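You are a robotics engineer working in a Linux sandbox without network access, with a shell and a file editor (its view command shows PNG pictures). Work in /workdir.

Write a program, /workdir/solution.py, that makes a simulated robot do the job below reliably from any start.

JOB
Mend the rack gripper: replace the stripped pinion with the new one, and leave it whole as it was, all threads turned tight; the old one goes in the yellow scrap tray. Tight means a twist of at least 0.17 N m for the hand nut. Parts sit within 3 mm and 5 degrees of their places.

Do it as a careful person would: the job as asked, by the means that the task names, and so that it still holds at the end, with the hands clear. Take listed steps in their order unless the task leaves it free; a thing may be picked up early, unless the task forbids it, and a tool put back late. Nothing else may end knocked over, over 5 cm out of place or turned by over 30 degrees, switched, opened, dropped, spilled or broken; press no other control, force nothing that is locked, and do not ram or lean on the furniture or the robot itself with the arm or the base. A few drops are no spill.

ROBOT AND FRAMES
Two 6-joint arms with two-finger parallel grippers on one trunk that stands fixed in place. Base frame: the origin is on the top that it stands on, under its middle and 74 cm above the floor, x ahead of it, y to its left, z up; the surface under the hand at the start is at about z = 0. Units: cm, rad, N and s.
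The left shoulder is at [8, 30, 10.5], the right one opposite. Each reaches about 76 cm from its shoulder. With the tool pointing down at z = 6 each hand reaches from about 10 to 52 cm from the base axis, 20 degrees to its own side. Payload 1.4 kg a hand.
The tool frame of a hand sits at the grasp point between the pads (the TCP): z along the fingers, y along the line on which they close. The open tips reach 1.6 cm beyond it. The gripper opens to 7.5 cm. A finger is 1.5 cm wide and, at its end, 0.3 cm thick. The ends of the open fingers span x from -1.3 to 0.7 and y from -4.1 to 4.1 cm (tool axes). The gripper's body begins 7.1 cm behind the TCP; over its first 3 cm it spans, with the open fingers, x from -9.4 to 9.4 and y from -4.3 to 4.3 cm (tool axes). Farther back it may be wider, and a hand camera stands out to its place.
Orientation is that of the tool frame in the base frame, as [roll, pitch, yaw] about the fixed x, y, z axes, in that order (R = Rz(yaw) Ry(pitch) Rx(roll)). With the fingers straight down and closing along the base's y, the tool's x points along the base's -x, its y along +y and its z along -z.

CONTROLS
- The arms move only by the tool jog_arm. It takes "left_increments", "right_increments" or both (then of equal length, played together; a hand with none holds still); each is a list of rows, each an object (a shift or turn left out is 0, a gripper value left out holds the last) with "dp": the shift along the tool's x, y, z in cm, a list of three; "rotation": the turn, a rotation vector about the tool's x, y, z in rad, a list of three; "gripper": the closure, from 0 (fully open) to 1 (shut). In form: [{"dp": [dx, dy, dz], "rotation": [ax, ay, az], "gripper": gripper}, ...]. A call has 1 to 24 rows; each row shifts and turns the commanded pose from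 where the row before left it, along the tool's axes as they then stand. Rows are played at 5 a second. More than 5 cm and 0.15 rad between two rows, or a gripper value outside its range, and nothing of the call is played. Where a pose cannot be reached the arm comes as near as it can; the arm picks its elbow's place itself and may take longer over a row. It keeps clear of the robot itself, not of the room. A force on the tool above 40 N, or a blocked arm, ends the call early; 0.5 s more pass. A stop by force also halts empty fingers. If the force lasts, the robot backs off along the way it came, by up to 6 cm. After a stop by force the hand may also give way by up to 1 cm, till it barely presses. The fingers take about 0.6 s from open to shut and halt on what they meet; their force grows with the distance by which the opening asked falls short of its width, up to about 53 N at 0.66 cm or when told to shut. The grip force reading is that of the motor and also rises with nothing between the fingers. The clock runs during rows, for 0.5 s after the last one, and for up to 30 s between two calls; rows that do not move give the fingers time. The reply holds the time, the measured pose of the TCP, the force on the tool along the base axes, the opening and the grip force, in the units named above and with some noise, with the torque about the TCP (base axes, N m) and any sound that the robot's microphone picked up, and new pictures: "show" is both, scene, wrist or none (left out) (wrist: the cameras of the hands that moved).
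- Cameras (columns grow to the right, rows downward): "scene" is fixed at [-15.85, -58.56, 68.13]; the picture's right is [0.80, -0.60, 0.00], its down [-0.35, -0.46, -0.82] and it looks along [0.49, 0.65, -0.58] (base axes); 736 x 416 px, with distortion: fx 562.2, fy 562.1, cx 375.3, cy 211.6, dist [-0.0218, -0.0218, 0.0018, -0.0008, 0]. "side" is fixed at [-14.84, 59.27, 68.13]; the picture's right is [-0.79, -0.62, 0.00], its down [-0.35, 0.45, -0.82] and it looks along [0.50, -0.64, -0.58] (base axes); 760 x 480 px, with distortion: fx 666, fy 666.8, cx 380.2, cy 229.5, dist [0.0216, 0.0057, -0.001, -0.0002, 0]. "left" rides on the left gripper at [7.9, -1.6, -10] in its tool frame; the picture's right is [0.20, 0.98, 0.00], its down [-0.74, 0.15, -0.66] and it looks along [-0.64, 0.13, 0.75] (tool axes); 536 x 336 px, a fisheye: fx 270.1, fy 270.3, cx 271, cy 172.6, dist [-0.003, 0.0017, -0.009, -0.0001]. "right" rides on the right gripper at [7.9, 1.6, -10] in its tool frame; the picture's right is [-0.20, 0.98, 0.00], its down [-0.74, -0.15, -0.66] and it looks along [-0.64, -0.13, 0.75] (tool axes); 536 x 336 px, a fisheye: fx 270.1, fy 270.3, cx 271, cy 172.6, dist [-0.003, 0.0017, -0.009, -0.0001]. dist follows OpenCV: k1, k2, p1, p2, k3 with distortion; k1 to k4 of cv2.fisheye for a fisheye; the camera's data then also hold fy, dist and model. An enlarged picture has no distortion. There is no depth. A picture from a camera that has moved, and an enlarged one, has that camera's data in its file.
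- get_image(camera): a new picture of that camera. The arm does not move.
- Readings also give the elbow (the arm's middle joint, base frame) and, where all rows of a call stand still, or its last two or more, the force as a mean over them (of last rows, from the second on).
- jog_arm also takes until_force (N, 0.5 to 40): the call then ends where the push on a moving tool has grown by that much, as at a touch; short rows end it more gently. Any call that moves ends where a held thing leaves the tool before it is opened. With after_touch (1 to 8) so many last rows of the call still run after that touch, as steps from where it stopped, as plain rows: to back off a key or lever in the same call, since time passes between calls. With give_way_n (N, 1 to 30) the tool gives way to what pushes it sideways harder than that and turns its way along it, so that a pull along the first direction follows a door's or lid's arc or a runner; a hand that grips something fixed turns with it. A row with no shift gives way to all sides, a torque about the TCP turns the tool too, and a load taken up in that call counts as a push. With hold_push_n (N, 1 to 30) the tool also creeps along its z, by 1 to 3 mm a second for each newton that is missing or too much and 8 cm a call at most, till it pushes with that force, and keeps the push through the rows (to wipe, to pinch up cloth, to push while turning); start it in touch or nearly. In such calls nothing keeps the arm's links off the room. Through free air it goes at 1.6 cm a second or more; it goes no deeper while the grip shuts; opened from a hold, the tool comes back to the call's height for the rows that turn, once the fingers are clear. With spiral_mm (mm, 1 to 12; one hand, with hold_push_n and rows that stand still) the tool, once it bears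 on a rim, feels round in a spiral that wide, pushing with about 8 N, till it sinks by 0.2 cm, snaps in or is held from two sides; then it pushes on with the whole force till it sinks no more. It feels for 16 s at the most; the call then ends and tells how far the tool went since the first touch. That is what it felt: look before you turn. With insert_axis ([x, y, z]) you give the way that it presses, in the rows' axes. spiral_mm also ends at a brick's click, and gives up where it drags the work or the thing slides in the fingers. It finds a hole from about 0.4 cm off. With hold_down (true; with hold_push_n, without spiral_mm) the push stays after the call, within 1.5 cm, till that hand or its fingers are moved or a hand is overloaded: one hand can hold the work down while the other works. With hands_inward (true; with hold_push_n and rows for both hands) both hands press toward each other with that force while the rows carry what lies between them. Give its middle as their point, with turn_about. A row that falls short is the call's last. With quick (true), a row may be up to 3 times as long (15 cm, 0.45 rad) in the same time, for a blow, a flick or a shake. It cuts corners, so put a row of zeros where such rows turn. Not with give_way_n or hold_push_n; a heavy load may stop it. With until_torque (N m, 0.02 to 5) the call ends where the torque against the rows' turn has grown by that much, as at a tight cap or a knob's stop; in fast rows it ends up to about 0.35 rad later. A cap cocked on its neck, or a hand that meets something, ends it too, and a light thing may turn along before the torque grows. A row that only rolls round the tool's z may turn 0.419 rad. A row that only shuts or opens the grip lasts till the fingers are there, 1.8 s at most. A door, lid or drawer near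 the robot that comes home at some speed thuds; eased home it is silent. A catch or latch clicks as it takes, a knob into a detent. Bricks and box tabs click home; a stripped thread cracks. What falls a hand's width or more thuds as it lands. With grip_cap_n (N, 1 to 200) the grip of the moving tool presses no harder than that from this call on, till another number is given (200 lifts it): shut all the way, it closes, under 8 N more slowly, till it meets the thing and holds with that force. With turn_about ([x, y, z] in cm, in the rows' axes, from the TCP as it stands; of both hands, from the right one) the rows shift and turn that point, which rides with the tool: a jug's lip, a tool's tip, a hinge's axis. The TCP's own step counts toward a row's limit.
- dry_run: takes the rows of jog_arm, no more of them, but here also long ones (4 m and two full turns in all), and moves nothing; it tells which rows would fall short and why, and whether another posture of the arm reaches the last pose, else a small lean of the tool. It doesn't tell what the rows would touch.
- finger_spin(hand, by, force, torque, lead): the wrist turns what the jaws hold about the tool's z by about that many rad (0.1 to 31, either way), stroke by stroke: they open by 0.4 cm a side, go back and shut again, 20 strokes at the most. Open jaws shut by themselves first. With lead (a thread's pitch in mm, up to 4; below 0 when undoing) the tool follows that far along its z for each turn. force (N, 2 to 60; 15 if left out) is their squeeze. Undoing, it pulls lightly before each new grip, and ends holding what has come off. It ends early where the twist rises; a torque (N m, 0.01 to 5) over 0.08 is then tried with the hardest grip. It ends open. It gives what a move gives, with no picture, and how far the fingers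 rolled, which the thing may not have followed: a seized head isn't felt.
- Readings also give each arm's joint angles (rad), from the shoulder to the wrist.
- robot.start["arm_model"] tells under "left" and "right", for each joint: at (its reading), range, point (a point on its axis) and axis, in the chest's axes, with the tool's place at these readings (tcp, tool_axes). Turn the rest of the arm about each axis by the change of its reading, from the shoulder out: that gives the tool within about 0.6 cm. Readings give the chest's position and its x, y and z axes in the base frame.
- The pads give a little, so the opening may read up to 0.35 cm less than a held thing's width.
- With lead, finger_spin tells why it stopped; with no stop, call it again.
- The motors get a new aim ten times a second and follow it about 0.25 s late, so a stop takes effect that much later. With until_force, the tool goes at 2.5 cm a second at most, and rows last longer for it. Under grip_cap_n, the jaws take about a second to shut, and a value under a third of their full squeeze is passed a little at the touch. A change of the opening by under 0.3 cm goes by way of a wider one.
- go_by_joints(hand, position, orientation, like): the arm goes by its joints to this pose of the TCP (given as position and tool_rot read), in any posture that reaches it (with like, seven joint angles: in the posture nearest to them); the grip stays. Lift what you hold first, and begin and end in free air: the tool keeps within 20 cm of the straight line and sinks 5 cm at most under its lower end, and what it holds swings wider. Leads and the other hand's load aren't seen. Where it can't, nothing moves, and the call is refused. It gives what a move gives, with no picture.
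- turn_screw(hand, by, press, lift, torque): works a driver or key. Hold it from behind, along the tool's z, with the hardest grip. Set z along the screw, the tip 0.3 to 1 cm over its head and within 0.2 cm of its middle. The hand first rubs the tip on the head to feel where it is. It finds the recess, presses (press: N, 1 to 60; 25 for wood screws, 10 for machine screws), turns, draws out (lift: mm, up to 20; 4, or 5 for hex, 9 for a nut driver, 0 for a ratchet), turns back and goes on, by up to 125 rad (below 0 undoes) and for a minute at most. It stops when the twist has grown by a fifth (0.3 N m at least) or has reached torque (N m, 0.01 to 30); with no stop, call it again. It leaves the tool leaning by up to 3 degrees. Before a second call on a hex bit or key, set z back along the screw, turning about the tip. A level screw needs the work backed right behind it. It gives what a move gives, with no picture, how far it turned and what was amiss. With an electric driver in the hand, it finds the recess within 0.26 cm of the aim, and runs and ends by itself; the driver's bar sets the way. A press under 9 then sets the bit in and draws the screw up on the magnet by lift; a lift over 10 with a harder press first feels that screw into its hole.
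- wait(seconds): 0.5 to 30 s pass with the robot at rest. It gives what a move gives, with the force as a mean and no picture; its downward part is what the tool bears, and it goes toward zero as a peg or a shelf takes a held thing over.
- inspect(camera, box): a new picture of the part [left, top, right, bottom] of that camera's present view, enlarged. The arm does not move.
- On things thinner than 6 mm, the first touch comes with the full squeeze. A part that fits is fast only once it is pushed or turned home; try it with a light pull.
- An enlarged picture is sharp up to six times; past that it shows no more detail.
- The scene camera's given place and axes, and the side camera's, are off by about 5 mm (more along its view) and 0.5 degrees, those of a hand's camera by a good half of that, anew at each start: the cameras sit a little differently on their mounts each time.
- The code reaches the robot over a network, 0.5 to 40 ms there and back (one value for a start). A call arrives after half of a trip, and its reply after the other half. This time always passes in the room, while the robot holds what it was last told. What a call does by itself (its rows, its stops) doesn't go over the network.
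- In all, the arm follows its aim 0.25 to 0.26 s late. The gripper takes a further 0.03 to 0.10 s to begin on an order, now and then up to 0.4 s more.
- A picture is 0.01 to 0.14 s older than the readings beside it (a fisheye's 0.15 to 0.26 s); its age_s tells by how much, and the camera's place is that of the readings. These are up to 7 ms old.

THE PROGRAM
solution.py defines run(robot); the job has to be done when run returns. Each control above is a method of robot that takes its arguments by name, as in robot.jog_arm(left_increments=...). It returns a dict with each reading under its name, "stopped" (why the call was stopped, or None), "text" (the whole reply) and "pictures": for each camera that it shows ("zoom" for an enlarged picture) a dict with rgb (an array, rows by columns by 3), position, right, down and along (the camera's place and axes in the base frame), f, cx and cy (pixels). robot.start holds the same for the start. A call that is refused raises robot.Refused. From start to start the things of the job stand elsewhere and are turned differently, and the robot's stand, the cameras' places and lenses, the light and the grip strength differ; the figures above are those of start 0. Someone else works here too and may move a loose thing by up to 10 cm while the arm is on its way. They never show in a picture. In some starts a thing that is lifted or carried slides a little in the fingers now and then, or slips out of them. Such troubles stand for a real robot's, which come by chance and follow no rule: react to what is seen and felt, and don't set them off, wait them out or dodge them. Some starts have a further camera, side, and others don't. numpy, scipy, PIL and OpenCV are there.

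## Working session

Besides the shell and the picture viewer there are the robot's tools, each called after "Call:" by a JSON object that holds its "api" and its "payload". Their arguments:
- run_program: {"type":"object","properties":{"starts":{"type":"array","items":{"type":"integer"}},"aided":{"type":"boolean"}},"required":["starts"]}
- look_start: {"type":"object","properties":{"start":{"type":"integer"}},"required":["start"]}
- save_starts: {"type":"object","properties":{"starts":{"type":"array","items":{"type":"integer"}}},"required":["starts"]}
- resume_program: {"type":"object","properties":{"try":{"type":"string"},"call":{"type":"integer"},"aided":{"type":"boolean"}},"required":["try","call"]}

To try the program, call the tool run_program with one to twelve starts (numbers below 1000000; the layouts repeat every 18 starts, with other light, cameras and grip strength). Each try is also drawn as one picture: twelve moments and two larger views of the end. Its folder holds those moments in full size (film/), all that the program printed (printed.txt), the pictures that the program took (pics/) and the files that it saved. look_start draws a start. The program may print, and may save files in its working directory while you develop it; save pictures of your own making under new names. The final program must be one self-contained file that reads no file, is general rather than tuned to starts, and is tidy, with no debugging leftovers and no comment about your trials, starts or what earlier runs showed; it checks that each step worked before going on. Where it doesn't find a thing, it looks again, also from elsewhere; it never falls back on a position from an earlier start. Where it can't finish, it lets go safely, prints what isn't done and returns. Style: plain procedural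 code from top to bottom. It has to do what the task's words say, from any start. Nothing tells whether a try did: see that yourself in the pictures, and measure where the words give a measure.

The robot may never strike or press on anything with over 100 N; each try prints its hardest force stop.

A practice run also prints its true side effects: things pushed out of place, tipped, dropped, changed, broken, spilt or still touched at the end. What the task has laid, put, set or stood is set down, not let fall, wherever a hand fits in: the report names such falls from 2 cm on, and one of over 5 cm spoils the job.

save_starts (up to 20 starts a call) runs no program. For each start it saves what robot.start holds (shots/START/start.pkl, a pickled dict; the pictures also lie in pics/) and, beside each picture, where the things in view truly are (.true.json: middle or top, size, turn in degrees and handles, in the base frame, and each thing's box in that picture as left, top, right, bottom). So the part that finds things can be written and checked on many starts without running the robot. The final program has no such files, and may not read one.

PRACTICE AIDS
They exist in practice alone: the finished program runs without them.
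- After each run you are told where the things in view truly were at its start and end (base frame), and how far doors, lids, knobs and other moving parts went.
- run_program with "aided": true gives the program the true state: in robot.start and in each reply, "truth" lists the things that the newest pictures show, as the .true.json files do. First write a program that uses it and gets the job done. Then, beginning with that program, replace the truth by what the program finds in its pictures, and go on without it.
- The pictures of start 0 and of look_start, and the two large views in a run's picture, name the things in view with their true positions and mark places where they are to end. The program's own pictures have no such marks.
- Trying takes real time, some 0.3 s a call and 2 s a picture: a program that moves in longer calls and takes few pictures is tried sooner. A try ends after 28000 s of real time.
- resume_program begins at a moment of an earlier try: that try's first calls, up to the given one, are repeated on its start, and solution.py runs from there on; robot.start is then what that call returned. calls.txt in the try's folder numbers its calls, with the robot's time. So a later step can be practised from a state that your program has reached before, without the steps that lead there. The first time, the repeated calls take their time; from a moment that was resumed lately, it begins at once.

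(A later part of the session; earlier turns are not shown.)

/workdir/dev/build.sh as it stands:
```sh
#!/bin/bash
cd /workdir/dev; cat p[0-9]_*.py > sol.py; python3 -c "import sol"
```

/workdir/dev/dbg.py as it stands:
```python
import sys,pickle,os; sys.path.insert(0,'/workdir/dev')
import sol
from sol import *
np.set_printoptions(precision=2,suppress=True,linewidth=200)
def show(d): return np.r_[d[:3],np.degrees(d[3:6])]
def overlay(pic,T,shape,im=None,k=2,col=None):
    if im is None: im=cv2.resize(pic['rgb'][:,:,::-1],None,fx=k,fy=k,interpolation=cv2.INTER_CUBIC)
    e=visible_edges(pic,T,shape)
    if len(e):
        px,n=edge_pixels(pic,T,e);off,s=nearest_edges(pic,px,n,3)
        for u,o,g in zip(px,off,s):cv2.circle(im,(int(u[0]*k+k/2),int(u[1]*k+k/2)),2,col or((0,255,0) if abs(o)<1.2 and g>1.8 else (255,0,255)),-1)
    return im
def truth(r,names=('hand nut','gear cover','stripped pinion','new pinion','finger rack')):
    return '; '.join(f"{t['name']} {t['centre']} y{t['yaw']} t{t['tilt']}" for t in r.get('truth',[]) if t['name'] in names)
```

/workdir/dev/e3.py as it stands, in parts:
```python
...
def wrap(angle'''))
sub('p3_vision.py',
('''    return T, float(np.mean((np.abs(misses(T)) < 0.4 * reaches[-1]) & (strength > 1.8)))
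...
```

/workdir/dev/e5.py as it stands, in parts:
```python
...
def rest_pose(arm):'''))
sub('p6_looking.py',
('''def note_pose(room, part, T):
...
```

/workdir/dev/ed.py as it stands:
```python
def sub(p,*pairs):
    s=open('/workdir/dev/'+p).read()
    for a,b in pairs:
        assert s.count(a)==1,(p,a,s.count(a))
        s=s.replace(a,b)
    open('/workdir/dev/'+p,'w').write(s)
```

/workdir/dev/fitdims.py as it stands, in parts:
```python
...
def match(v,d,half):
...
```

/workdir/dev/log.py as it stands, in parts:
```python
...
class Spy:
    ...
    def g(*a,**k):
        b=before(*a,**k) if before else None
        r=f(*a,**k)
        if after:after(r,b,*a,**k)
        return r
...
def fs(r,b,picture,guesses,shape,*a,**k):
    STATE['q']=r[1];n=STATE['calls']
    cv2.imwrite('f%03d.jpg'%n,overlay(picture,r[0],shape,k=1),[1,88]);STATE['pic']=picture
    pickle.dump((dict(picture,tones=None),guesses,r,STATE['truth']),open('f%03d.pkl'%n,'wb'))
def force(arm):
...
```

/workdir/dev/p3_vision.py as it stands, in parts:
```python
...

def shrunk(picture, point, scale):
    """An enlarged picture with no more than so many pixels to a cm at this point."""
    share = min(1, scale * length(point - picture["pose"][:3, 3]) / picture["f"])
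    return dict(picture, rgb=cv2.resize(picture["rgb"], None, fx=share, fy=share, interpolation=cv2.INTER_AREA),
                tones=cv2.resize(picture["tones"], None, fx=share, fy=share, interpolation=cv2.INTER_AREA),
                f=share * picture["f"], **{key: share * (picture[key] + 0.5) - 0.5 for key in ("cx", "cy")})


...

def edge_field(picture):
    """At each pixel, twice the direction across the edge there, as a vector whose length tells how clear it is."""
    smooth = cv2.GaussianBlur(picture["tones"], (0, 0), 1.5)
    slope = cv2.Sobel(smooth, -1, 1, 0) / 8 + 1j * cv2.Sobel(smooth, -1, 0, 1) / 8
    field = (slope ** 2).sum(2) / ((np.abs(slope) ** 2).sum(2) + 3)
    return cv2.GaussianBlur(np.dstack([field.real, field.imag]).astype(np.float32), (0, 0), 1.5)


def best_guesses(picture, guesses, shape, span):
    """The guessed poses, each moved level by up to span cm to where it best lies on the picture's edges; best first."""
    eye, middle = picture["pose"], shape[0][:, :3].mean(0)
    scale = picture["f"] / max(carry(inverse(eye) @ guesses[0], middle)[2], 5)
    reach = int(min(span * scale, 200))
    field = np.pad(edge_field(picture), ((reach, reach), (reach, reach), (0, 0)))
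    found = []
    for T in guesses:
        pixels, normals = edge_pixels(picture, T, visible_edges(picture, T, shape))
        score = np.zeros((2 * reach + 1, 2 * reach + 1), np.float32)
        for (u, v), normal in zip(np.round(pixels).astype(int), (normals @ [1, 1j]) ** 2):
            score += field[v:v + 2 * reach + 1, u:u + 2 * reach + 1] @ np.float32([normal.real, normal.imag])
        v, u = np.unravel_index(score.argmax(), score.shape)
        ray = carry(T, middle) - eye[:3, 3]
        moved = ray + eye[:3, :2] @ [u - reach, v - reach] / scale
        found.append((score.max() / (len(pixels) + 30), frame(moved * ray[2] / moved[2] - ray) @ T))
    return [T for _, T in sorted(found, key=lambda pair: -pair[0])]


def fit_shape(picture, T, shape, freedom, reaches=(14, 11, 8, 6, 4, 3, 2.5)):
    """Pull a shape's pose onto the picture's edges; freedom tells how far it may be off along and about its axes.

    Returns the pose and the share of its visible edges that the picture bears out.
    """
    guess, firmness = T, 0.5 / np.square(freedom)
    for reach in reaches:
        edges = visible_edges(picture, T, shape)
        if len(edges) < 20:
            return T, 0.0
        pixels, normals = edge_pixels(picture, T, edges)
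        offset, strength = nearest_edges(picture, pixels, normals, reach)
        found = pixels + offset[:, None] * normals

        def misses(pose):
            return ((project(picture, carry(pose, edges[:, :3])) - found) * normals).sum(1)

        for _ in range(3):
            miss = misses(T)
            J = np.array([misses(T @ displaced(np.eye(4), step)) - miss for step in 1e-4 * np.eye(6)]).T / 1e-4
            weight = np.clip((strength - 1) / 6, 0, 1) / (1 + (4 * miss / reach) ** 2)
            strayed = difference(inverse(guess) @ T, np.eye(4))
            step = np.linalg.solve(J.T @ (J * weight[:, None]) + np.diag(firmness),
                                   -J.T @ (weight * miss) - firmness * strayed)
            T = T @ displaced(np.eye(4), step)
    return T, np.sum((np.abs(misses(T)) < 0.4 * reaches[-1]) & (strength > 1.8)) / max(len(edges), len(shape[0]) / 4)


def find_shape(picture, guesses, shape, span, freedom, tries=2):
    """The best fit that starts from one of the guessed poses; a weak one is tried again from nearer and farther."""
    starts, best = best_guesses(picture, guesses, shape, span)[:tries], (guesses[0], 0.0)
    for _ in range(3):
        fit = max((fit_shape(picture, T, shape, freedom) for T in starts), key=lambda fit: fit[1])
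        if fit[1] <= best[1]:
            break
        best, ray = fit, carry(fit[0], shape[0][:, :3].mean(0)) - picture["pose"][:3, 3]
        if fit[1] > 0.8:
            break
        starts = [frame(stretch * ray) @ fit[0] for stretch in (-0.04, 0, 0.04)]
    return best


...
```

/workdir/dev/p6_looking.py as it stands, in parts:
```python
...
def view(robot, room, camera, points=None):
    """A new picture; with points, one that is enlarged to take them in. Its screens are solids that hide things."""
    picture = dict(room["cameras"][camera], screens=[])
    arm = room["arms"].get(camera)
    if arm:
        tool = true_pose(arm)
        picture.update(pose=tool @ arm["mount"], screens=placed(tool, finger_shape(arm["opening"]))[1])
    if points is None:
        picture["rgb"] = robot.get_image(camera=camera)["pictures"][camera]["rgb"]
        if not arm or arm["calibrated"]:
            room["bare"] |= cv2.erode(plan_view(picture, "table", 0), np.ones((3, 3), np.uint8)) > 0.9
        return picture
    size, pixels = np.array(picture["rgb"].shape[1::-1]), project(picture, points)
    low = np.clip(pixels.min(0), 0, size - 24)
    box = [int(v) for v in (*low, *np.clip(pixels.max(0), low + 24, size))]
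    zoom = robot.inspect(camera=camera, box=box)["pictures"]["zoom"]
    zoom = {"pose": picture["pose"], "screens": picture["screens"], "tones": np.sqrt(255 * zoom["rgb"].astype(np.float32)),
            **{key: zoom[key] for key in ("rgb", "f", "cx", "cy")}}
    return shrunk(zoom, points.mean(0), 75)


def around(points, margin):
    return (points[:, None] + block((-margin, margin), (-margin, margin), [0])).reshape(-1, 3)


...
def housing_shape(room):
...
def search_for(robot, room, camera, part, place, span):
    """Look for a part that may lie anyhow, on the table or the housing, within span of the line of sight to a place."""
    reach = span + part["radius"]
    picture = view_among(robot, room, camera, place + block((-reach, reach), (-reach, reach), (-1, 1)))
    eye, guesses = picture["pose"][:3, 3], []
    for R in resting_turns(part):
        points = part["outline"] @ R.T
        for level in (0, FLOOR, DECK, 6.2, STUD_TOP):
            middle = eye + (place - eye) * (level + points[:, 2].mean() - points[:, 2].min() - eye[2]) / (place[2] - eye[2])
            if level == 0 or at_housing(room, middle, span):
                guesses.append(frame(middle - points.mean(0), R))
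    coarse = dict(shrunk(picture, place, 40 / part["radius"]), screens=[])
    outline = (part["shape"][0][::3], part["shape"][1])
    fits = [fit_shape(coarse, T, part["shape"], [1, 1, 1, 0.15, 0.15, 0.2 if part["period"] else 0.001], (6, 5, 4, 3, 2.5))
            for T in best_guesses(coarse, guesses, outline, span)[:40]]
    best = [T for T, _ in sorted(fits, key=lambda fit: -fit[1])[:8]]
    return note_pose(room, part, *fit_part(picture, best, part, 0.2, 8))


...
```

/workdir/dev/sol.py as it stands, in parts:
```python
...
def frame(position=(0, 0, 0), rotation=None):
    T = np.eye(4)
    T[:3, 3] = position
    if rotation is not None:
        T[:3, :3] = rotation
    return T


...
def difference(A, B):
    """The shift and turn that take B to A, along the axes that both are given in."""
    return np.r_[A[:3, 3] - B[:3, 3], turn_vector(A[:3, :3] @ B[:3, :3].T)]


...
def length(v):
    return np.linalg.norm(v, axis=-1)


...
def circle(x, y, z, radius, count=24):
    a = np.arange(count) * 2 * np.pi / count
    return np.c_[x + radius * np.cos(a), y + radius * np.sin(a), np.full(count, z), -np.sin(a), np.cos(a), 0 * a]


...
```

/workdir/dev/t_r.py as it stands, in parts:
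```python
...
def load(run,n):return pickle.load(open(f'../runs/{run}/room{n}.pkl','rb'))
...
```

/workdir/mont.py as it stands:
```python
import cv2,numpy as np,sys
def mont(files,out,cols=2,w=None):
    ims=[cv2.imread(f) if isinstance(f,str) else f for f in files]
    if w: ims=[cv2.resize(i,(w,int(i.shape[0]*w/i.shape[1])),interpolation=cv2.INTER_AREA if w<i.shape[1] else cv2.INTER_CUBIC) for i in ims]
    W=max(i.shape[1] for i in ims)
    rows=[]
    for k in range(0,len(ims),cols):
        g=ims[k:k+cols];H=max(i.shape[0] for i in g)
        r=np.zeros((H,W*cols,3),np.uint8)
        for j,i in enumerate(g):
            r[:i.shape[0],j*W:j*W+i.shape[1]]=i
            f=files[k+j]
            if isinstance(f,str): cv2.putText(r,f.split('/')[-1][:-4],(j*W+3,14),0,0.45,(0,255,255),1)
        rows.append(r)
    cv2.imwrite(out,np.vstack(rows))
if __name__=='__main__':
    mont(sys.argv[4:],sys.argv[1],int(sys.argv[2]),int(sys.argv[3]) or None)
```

View /workdir/v/a.png

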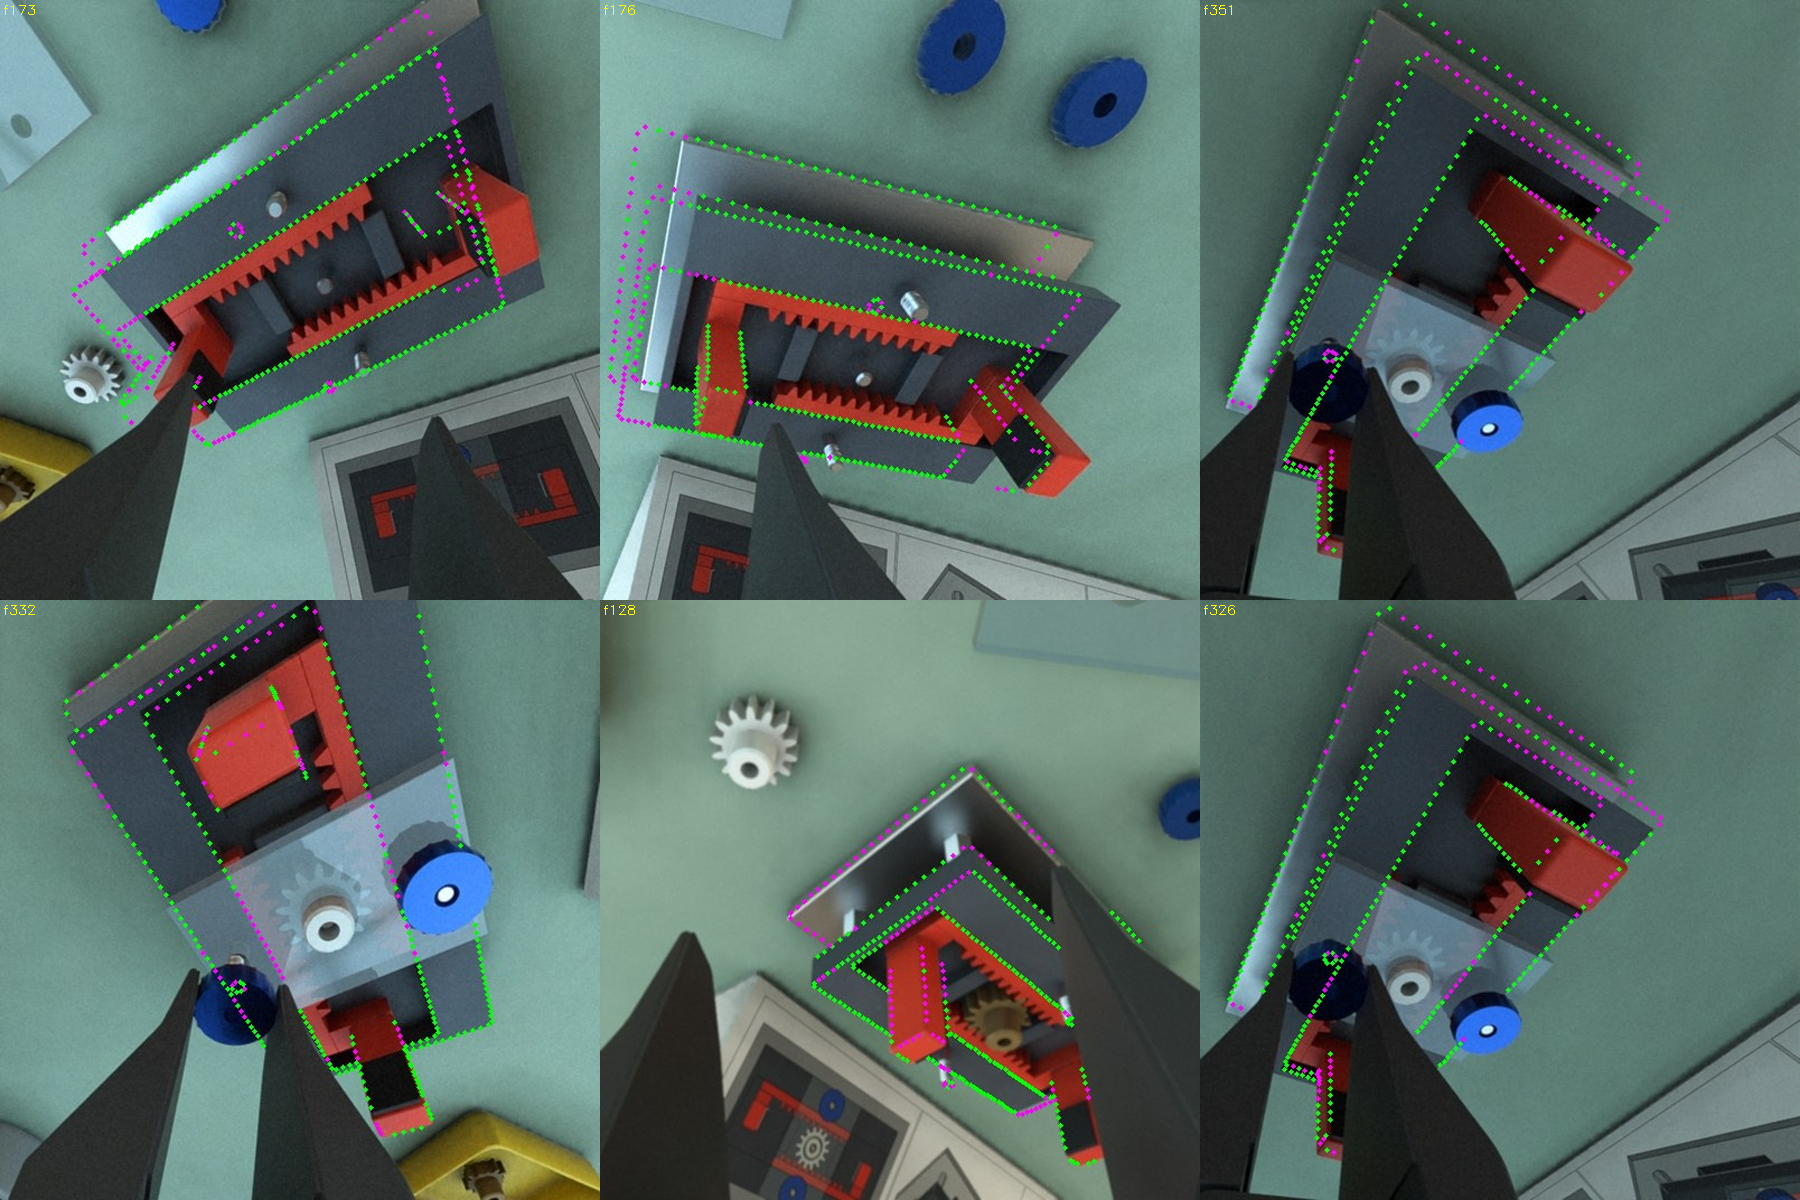

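```bash
cd /workdir/dev; python3 - <<'E'
from ed import sub
sub('p3_vision.py',
('''def shrunk(picture, point, scale):
    """An enlarged picture with no more than so many pixels to a cm at this point."""
    share = min(1, scale * length(point - picture["pose"][:3, 3]) / picture["f"])
    return dict(picture, rgb=cv2.resize(picture["rgb"], None, fx=share, fy=share, interpolation=cv2.INTER_AREA),
                tones=cv2.resize(picture["tones"], None, fx=share, fy=share, interpolation=cv2.INTER_AREA),
                f=share * picture["f"], **{key: share * (picture[key] + 0.5) - 0.5 for key in ("cx", "cy")})
''','''def edge_field(tones):
    """At each pixel, twice the direction across the edge there, as a vector whose length tells how clear it is."""
    smooth = cv2.GaussianBlur(tones, (0, 0), 1.5)
    slope = cv2.Sobel(smooth, -1, 1, 0) / 8 + 1j * cv2.Sobel(smooth, -1, 0, 1) / 8
    field = (slope ** 2).sum(2) / ((np.abs(slope) ** 2).sum(2) + 3)
    return cv2.GaussianBlur(np.dstack([field.real, field.imag]).astype(np.float32), (0, 0), 1.5)


def prepared(picture, point, scale):
    """An enlarged picture made ready for fitting, with no more than so many pixels to a cm at this point."""
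    share = min(1, scale * length(point - picture["pose"][:3, 3]) / picture["f"])
    rgb = cv2.resize(picture["rgb"].astype(np.float32), None, fx=share, fy=share, interpolation=cv2.INTER_AREA)
    tones = np.sqrt(255 * rgb)
    return dict(picture, rgb=rgb, tones=tones, field=edge_field(tones), f=share * picture["f"],
                **{key: share * (picture[key] + 0.5) - 0.5 for key in ("cx", "cy")})
'''),
('''def edge_field(picture):
    """At each pixel, twice the direction across the edge there, as a vector whose length tells how clear it is."""
    smooth = cv2.GaussianBlur(picture["tones"], (0, 0), 1.5)
    slope = cv2.Sobel(smooth, -1, 1, 0) / 8 + 1j * cv2.Sobel(smooth, -1, 0, 1) / 8
    field = (slope ** 2).sum(2) / ((np.abs(slope) ** 2).sum(2) + 3)
    return cv2.GaussianBlur(np.dstack([field.real, field.imag]).astype(np.float32), (0, 0), 1.5)


''',''),
('np.pad(edge_field(picture),','np.pad(picture["field"],'),
('''    Returns the pose and the share of its visible edges that the picture bears out.
''','''    Returns the pose and its quality: the share of its visible edges that the picture bears out, in the direction
    in which that share is least.
'''),
('''    return T, np.sum((np.abs(misses(T)) < 0.4 * reaches[-1]) & (strength > 1.8)) / max(len(edges), len(shape[0]) / 4)
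''','''    field = cv2.remap(picture["field"], found[None].astype(np.float32), None, cv2.INTER_LINEAR)[0] @ [1, -1j]
    borne = (np.abs(misses(T)) < 1) & (strength > 1.8) & ((field * (normals @ [1, 1j]) ** 2).real > 0.1)
    weights = np.square(normals @ circle(0, 0, 0, 1, 12)[:6, :2].T)
    return T, (borne @ weights / np.maximum(weights.sum(0), len(shape[0]) / 10)).min()
'''),
('''    """The best fit that starts from one of the guessed poses; a weak one is tried again from nearer and farther."""''',
'''    """The best fit that starts from one of the guessed poses; a weak one is tried again from all around."""'''),
('''        if fit[1] > 0.8:
            break
        starts = [frame(stretch * ray) @ fit[0] for stretch in (-0.04, 0, 0.04)]
''','''        if fit[1] > 0.72:
            break
        starts = [frame(stretch * ray) @ fit[0] for stretch in (-0.04, 0, 0.04)]
        if fit[1] < 0.6:
            starts += [fit[0] @ frame(shift) for shift in 0.035 * length(ray) * circle(0, 0, 0, 1, 4)[:, :3]]
'''))
sub('p6_looking.py',
('''    zoom = {"pose": picture["pose"], "screens": picture["screens"], "tones": np.sqrt(255 * zoom["rgb"].astype(np.float32)),
            **{key: zoom[key] for key in ("rgb", "f", "cx", "cy")}}
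    return shrunk(zoom, points.mean(0), 75)
''','''    zoom = {"pose": picture["pose"], "screens": picture["screens"], **{key: zoom[key] for key in ("rgb", "f", "cx", "cy")}}
    return prepared(zoom, points.mean(0), 75)
'''),
('coarse = dict(shrunk(','coarse = dict(prepared('))
sub('log.py',("pickle.dump((dict(picture,tones=None),","pickle.dump((dict(picture,tones=None,field=None,rgb=picture['rgb'].round().astype('u1')),"))
sub('dbg.py',("cv2.resize(pic['rgb'][:,:,::-1],","cv2.resize(pic['rgb'][:,:,::-1].astype('u1'),"))
E
bash build.sh; cat > t_q4.py <<'E'
from dbg import *
import glob,re,time
hs=housing_shape(dict(racks=[0,0],parts=[]));out=[];rng=np.random.default_rng(1)
for f in sorted(glob.glob('../runs/020_start*/log.txt')+glob.glob('../runs/019_start*/log.txt')):
    for l in open(f):
        m=re.match(r' *(\d+) +\d+ +(bearings|calibrated|housing).* q(\d.\d\d)',l)
        if m and (float(m.group(3))<.72 or rng.random()<.04):
            pic,g,(T,q),truth=pickle.load(open(f[:-7]+'f%03d.pkl'%int(m.group(1)),'rb'))
            pic=prepared(pic,T[:3,3],1000);t=time.time()
            span=0.6 if len(g)==1 else round(abs(g[0][2,3]-g[-1][2,3])/1.2,1)
            T2,q2=find_shape(pic,g,hs,span,[1.5,1.5,1.5,.06,.06,.1],8)
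            out.append((q2,q,span,length(difference(T2,T)[:3]),time.time()-t,f[8:-8],int(m.group(1))))
            if q2<.6:cv2.imwrite('/tmp/h%d.jpg'%(1000*q2),overlay(pic,T2,hs,k=1))
out.sort()
print(len(out),np.percentile([o[0] for o in out],[5,25,50,75]),np.mean([o[4] for o in out]))
for o in out[:14]+[o for o in out[14:] if o[3]>.25]:print('%.2f old %.2f span %.1f moved %.2f %.1fs %s %d'%o)
E
rm -f /tmp/h*.jpg; time python3 t_q4.py
```

```text
177 [0.51 0.56 0.6  0.64] 0.7755970672025518
0.23 old 0.65 span 1.5 moved 0.01 2.0s 020_start29 173
0.35 old 0.61 span 4.0 moved 0.68 1.6s 019_start11 128
0.43 old 0.64 span 0.6 moved 0.59 1.0s 020_start31 312
0.48 old 0.67 span 0.6 moved 0.81 0.9s 019_start14 232
0.50 old 0.67 span 0.6 moved 0.02 1.2s 020_start31 289
0.50 old 0.63 span 0.6 moved 0.01 0.5s 019_start25 316
0.50 old 0.66 span 0.6 moved 0.03 0.5s 019_start10 304
0.50 old 0.64 span 0.6 moved 0.01 0.7s 020_start19 226
0.51 old 0.68 span 0.6 moved 0.31 1.1s 020_start31 222
0.51 old 0.63 span 0.6 moved 0.02 0.5s 019_start10 301
0.51 old 0.65 span 0.6 moved 0.01 1.2s 020_start31 329
0.52 old 0.67 span 0.6 moved 0.03 0.5s 019_start10 309
0.52 old 0.67 span 0.6 moved 0.01 0.9s 019_start0 280
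0.52 old 0.64 span 0.6 moved 0.01 0.7s 020_start31 343
0.53 old 0.64 span 0.6 moved 0.36 0.9s 020_start31 351
0.54 old 0.66 span 0.6 moved 0.39 0.6s 020_start31 334
0.55 old 0.64 span 0.6 moved 0.33 0.5s 020_start43 285
0.55 old 0.67 span 0.6 moved 0.36 1.1s 020_start31 320
0.56 old 0.65 span 0.6 moved 0.55 0.6s 020_start31 286
0.57 old 0.62 span 0.6 moved 0.36 1.2s 020_start31 326
0.58 old 0.66 span 0.6 moved 0.50 1.3s 020_start31 295
0.58 old 0.67 span 0.6 moved 0.43 1.2s 020_start31 275
0.58 old 0.68 span 0.6 moved 0.34 1.2s 020_start29 338
0.60 old 0.66 span 0.6 moved 0.39 0.6s 020_start31 309
0.61 old 0.62 span 0.6 moved 0.55 0.7s 020_start31 298
0.64 old 0.64 span 0.6 moved 0.33 0.6s 020_start35 322
0.64 old 0.60 span 4.0 moved 1.40 2.1s 020_start29 143
0.68 old 0.71 span 0.6 moved 1.52 0.8s 020_start29 178
0.74 old 0.69 span 0.6 moved 1.56 0.6s 020_start29 176
real	2m27.356s
user	2m25.126s
sys	0m2.111s
```

```bash
cd /workdir; python3 mont.py v/a.png 3 640 $(ls /tmp/h*.jpg | head -6)
```

```text
(no output)
```

View /workdir/v/a.png

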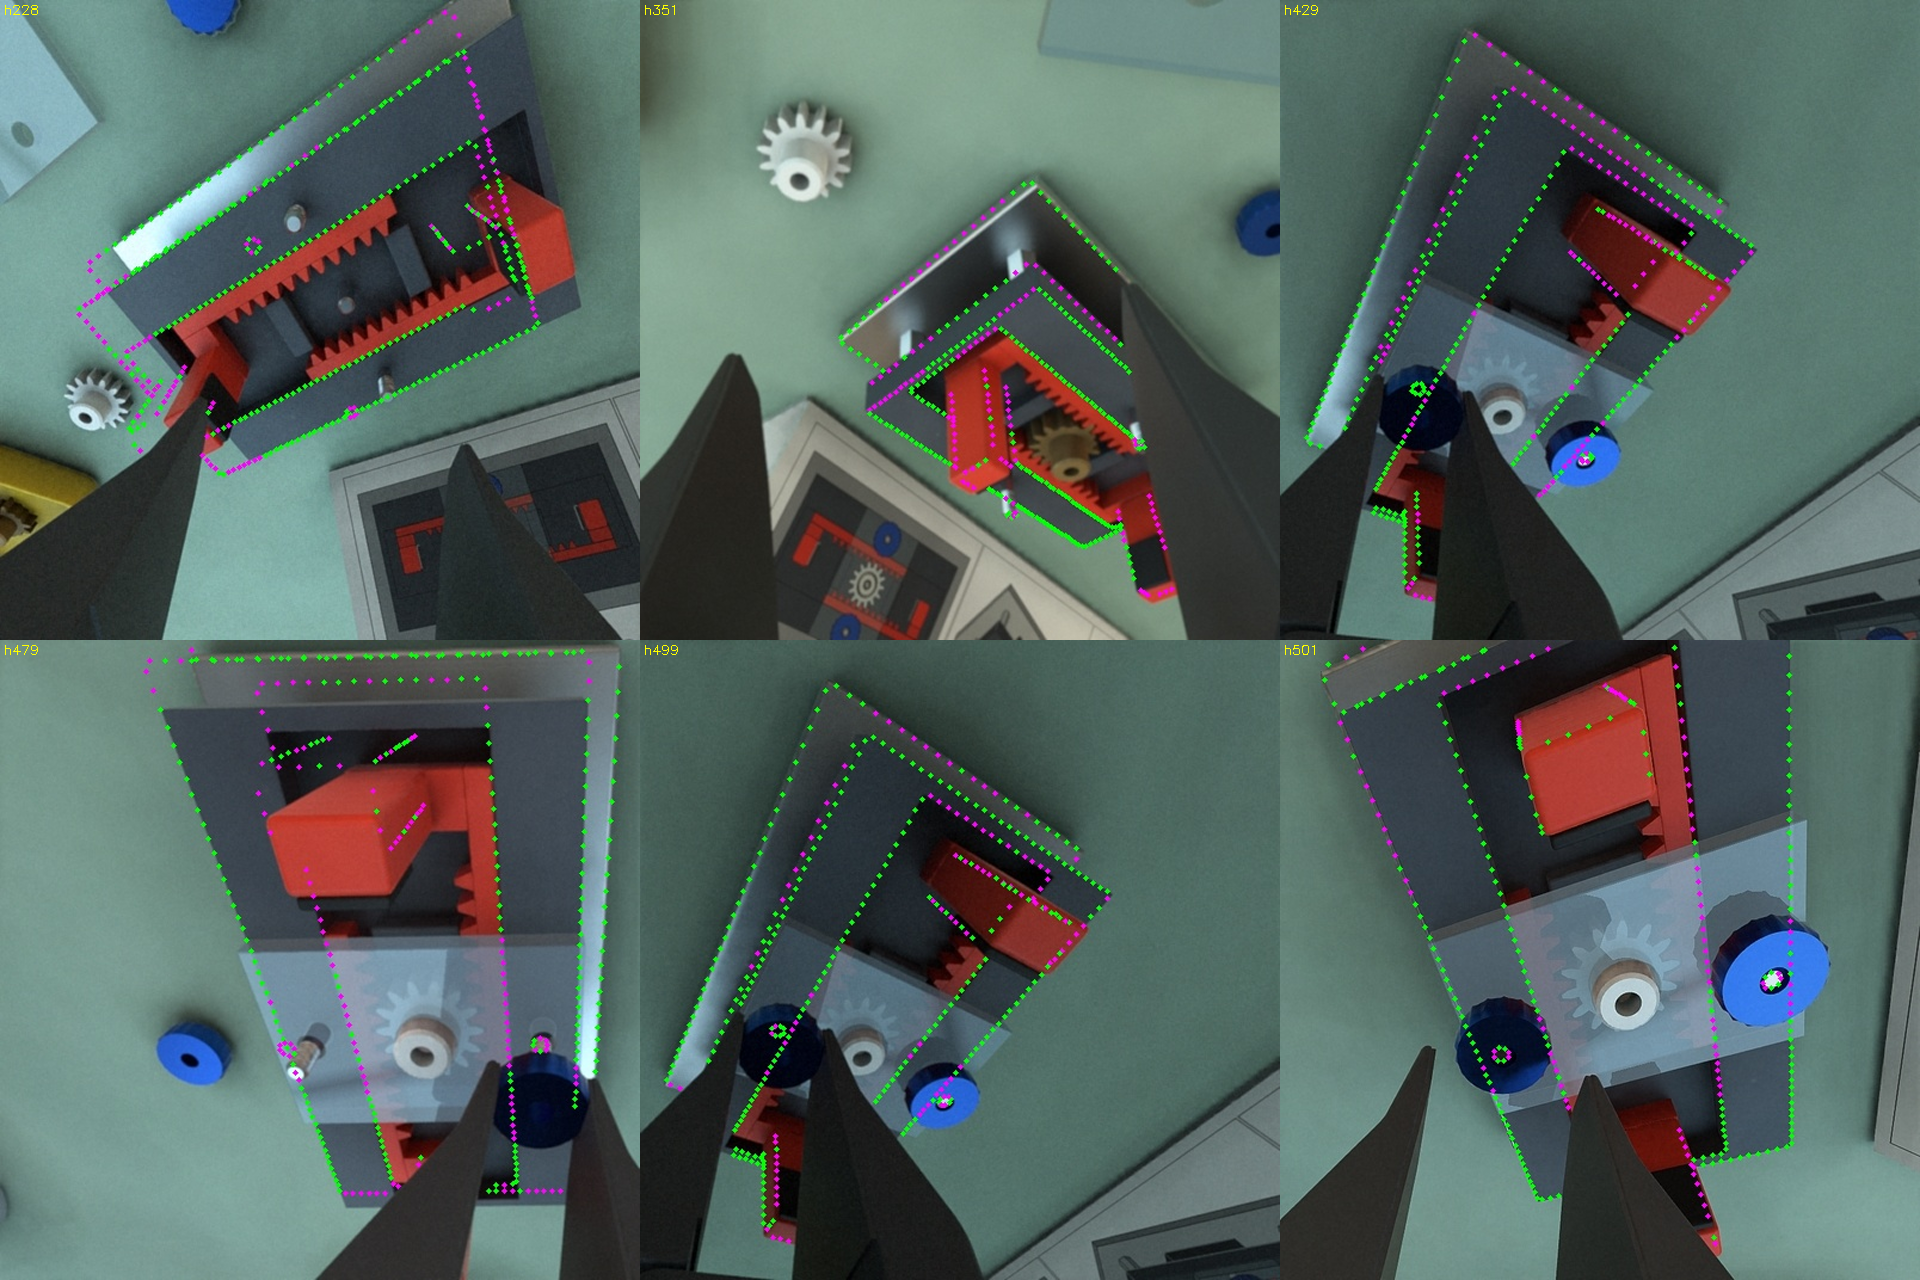

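```bash
cd /workdir; ls; ls dev; wc -l dev/p*.py; cat dev/p0_head.py dev/p1_geometry.py dev/p2_shapes.py
```

```text
dev
mont.py
pics
runs
shots
solution.py
start0
summ.py
v
__pycache__
base.py
build.sh
core.py
dbg.py
drive_full.py
drive_mix.py
e1.py
e2.py
e3.py
e4.py
e5.py
ed.py
exp.py
fake.py
fitdims.py
log.py
multifit.py
old
p0_head.py
p1_geometry.py
p2_shapes.py
p3_vision.py
p4_arms.py
p5_ways.py
p6_looking.py
p7_finding.py
p8_handling.py
p9_job.py
pk.py
poses13.pkl
rect.py
sol.py
t1.py
t2.py
t3.py
t4.py
t5.py
t_clear.py
t_h.py
t_map.py
t_nut.py
t_pole.py
t_q.py
t_q2.py
t_q3.py
t_q4.py
t_r.py
t_spot.py
   37 dev/p0_head.py
  124 dev/p1_geometry.py
   91 dev/p2_shapes.py
  223 dev/p3_vision.py
  160 dev/p4_arms.py
  198 dev/p5_ways.py
  215 dev/p6_looking.py
  102 dev/p7_finding.py
  346 dev/p8_handling.py
  179 dev/p9_job.py
    6 dev/pk.py
 1681 total
"""Replace the stripped pinion of the rack gripper.

Lengths are in cm. A pose is a 4 x 4 matrix in the base frame. The housing's origin is on the table under its pin,
with x along the studs; a loose part's origin is the middle of its foot.
"""
from itertools import islice, product

import cv2
import numpy as np
from scipy.ndimage import gaussian_filter1d, maximum_filter1d
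from scipy.optimize import least_squares
from scipy.spatial import ConvexHull
from scipy.spatial.transform import Rotation

TIP = 1.6
JOINTS = [0, 1, 3, 4, 5, 6]
FRICTION = np.array([0.004, 0.01, 0.005, 0.006, 0.007, 0.007])

FLOOR, DECK, PIN_TOP, STUD_TOP, RACK_TOP = 4.1, 5.15, 5.6, 7.2, 9.9
STUD_X, FINGER_Y = 3.3, 5.67
TEETH, TOOTH_PITCH, PITCH_RADIUS = 14, 0.2 * np.pi, 1.4
THREAD_LEAD, THREAD_LENGTH = 0.1 / (2 * np.pi), 0.6
MOST_LEAN, GOOD_FIT = 0.63, 0.58

YAWS = np.arange(TEETH) * 2 * np.pi / TEETH
CELL = 0.4
GRID = np.stack(np.meshgrid(np.arange(-14, 58, CELL), np.arange(-58, 58, CELL), indexing="ij"), -1)


class Trouble(Exception):
    """A step did not work; it may be tried again."""


class NoWay(Trouble):
    """A move cannot be planned; nothing has moved."""


# ---------------------------------------------------------------- geometry

def frame(position=(0, 0, 0), rotation=None):
    T = np.eye(4)
    T[:3, 3] = position
    if rotation is not None:
        T[:3, :3] = rotation
    return T


def turn(vector):
    return Rotation.from_rotvec(vector).as_matrix()


def turn_vector(R):
    return Rotation.from_matrix(R).as_rotvec()


def upright(position, yaw=0.0):
    return frame(position, turn([0, 0, yaw]))


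def downward(position, yaw):
    """A tool pose with the fingers straight down; at yaw 0 the hand's camera is on the -x side."""
    return frame(position, turn([0, 0, yaw]) @ np.diag([-1.0, 1, -1]))


def raised(T, height):
    return frame([0, 0, height]) @ T


def inverse(T):
    return frame(-T[:3, :3].T @ T[:3, 3], T[:3, :3].T)


def carry(T, points):
    return np.asarray(points, float) @ T[:3, :3].T + T[:3, 3]


def difference(A, B):
    """The shift and turn that take B to A, along the axes that both are given in."""
    return np.r_[A[:3, 3] - B[:3, 3], turn_vector(A[:3, :3] @ B[:3, :3].T)]


def displaced(T, change):
    return frame(T[:3, 3] + change[:3], turn(change[3:]) @ T[:3, :3])


def nearest_rotation(M):
    u, _, vt = np.linalg.svd(M)
    return u @ vt


def heading(T):
    return np.arctan2(-T[0, 1], T[1, 1])


def lean(T):
    return np.arccos(np.clip(T[2, 2], -1, 1))


def askew(T):
    return lean(T) > 0.1


def wrap(angle, period=2 * np.pi):
    return (angle + period / 2) % period - period / 2


def length(v):
    return np.linalg.norm(v, axis=-1)


def segment(a, b, spacing=0.3):
    """Samples of a straight edge; each row holds a point and the edge's direction."""
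    a, b = np.array(a, float), np.array(b, float)
    count = max(1, round(length(b - a) / spacing))
    share = (np.arange(count) + 0.5) / count
    return np.c_[a + share[:, None] * (b - a), np.tile((b - a) / length(b - a), (count, 1))]


def rectangle(x, y, z, spacing=0.3):
    corners = [(-x, -y, z), (x, -y, z), (x, y, z), (-x, y, z)]
    return np.vstack([segment(corners[i - 1], corners[i], spacing) for i in range(4)])


def circle(x, y, z, radius, count=24):
    a = np.arange(count) * 2 * np.pi / count
    return np.c_[x + radius * np.cos(a), y + radius * np.sin(a), np.full(count, z), -np.sin(a), np.cos(a), 0 * a]


def block(xs, ys, zs):
    return np.array([(x, y, z) for x in xs for y in ys for z in zs], float)


def drum(x, y, zs, radius):
    return np.vstack([circle(x, y, z, radius, 16)[:, :3] for z in zs])


def placed(T, shape):
    """A shape is a pair: samples of its edges, and the corner points of convex solids that fill it."""
    edges, solids = shape
    return np.c_[carry(T, edges[:, :3]), edges[:, 3:] @ T[:3, :3].T], [carry(T, s) for s in solids]


def joined(shapes):
    return np.vstack([edges for edges, _ in shapes]), [s for _, solids in shapes for s in solids]


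def hidden(points, eye, solids):
    rays = eye - points
    rays /= length(rays)[:, None]
    blocked = np.zeros(len(points), bool)
    for solid in solids:
        faces = ConvexHull(solid).equations
        slope = rays @ faces[:, :3].T
        slope[np.abs(slope) < 1e-9] = 1e-9
        cross = -(points @ faces[:, :3].T + faces[:, 3] + 0.03) / slope
        enter = np.where(slope < 0, cross, -np.inf).max(1)
        leave = np.where(slope > 0, cross, np.inf).min(1)
        blocked |= (enter < leave) & (leave > 0)
    return blocked


# ---------------------------------------------------------------- shapes of the things

def body_shape():
    edges = [rectangle(4.4, 7.6, DECK), rectangle(4.4, 7.6, 3.6, 0.5), rectangle(2.32, 7.23, DECK),
             rectangle(5.52, 8.58, 0.56, 0.5), circle(-STUD_X, 0, STUD_TOP, 0.2, 8), circle(STUD_X, 0, STUD_TOP, 0.2, 8)]
    solids = [block((-4.4, 4.4), (-7.6, 7.6), (3.6, FLOOR))]
    for side in (-1, 1):
        solids += [block((side * 2.32, side * 4.4), (-7.6, 7.6), (3.6, DECK)),
                   block((-4.4, 4.4), (side * 7.23, side * 7.6), (3.6, DECK))]
    return np.vstack(edges), solids


def rack_shape(teeth=True):
    """The rack on the +x side, with its finger at +y and a gap between two teeth at y = 0."""
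    edges = [segment((x, y, 5.6), (x, y, 9.6), 0.4) for x in (-0.865, 0.865) for y in (5.17, 6.38)]
    edges += [segment((x, 5.4, 9.86), (x, 6.2, 9.86)) for x in (-0.865, 0.865)]
    edges.append(segment((-0.6, 6.38, 9.86), (0.6, 6.38, 9.86)))
    if teeth:
        edges.append(segment((1.75, -2.8, 5.14), (2.25, -2.8, 5.14), 0.15))
        edges += [segment((1.25, y + side * 0.066, 5.14), (1.69, y + side * 0.223, 5.14), 0.22)
                  for y in (np.arange(-4, 6) + 0.5) * TOOTH_PITCH for side in (-1, 1)]
    solids = [block((-0.865, 0.865), (5.17, 6.38), (FLOOR, 9.86)), block((-0.75, 0.75), (4.95, 5.3), (7.4, 9.7))]
    return np.vstack(edges), solids


def nut_shape():
    edges = [circle(0, 0, 1.3, 1.172, 48), circle(0, 0, 1.3, 0.336, 20), circle(0, 0, 0.44, 1.2, 48),
             circle(0, 0, 0, 0.7, 30), circle(0, 0, 0, 0.336, 20)]
    return np.vstack(edges), [drum(0, 0, (0.44, 1.3), 1.19), drum(0, 0, (0, 0.44), 0.7)]


def cover_shape():
    """The cover is clear, so it hides nothing."""
    edges = [rectangle(4.39, 2.795, z) for z in (0.02, 0.78)]
    edges += [circle(x, 0, z, radius, count) for z in (0.02, 0.78)
              for x, radius, count in ((-STUD_X, 0.37, 12), (0, 0.88, 24), (STUD_X, 0.37, 12))]
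    return np.vstack(edges), []


def pinion_shape():
    flank = [(1.2, 0.146), (1.4, 0.134), (1.58, 0.061)]
    tooth = [segment((a[0], side * a[1], z), (b[0], side * b[1], z), 0.1)
             for a, b in zip(flank, flank[1:]) for side in (-1, 1) for z in (0, 1)]
    tooth += [segment((1.6, -0.03, z), (1.6, 0.03, z)) for z in (0, 1)]
    hub = [circle(0, 0, 2.4, 0.7, 30), circle(0, 0, 2.4, 0.333, 20), circle(0, 0, 2.3, 0.8, 30), circle(0, 0, 0, 0.333, 20)]
    solids = [drum(0, 0, (0, 1), 1.66), np.r_[drum(0, 0, (0, 2.3), 0.8), drum(0, 0, [2.4], 0.7)]]
    return joined([(np.vstack(hub), solids)]
                  + [placed(upright([0, 0, 0], k * 2 * np.pi / TEETH), (np.vstack(tooth), [])) for k in range(TEETH)])


def finger_shape(opening):
    edges, solids = [], []
    for side in (-1, 1):
        at = np.array([0, side * opening / 2, 0])
        mirror = np.array([1, side, 1])
        for a, b in (((0.66, 0.243, 1.2), (0.666, 0.545, -0.5)), ((0.698, 0.655, -1.3), (0.707, 1.779, -4)),
                     ((-1.6, -0.047, 0), (-3.82, 0.069, -2.5)), ((0.49, 0.08, TIP), (0.49, 0.2, TIP))):
            edges.append(segment(at + mirror * a, at + mirror * b, 0.06 if a[2] == TIP else 0.15))
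        tip = np.r_[block((0.72, -0.7), (-0.03, 0.28), [1.68]), block((0.75, -2.7), (-0.03, 0.72), [-1.2])]
        root = np.r_[tip[4:], block((0.8, -8), (-0.03, 3.2), [-7])]
        solids += [at + mirror * tip, at + mirror * root]
    return np.vstack(edges), solids


def hand_points(opening):
    """Points on the underside of the fingers, the gripper's body and its camera (tool axes)."""
    points = [block(np.linspace(0.7, back, 4), (-opening / 2 - thick, opening / 2 + thick, -opening / 2, opening / 2), [z])
              for z, back, thick in ((TIP, -0.6, 0.25), (0, -1.7, 0.5), (-1.3, -2.8, 0.7), (-2.6, -3.9, 1.2),
                                     (-4, -5.2, 1.8), (-5.5, -6.6, 2.2))]
    points += [block(np.linspace(-9.4, 1.5, 6), np.linspace(-5, 5, 5), [-7]), block((4, 6, 8, 9.6), (-3, 0, 3), [-8.5])]
    return np.vstack(points)


def new_part(name, colour, place):
    """A part with its place in the housing. It looks the same again after a turn by its period, if it is not round.

    The fingers open to its gape and grip it across its width, with their tips at grip above its foot.
    """
    part = {"name": name, "colour": colour, "place": frame(place), "seated": True, "lost": False}
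    if colour == "blue":
        part.update(shape=nut_shape(), outline=np.r_[drum(0, 0, (0.44, 1.3), 1.25), drum(0, 0, [0], 0.7)],
                    width=2.25, gape=3.55, grip=0.25, period=0)
    elif colour == "tinted":
        part.update(shape=cover_shape(), outline=np.r_[rectangle(4.4, 2.8, 0, 0.8), rectangle(4.4, 2.8, 0.8, 0.8)][:, :3],
                    width=5.5, gape=6.25, grip=0.15, period=np.pi)
    else:
        part.update(shape=pinion_shape(), outline=np.r_[drum(0, 0, (0, 1), 1.6), drum(0, 0, [2.4], 0.8)],
                    width=1.5, gape=2.8, grip=1.3, period=2 * np.pi / TEETH)
    return dict(part, height=part["outline"][:, 2].max(), radius=length(part["outline"][:, :2]).max())
```

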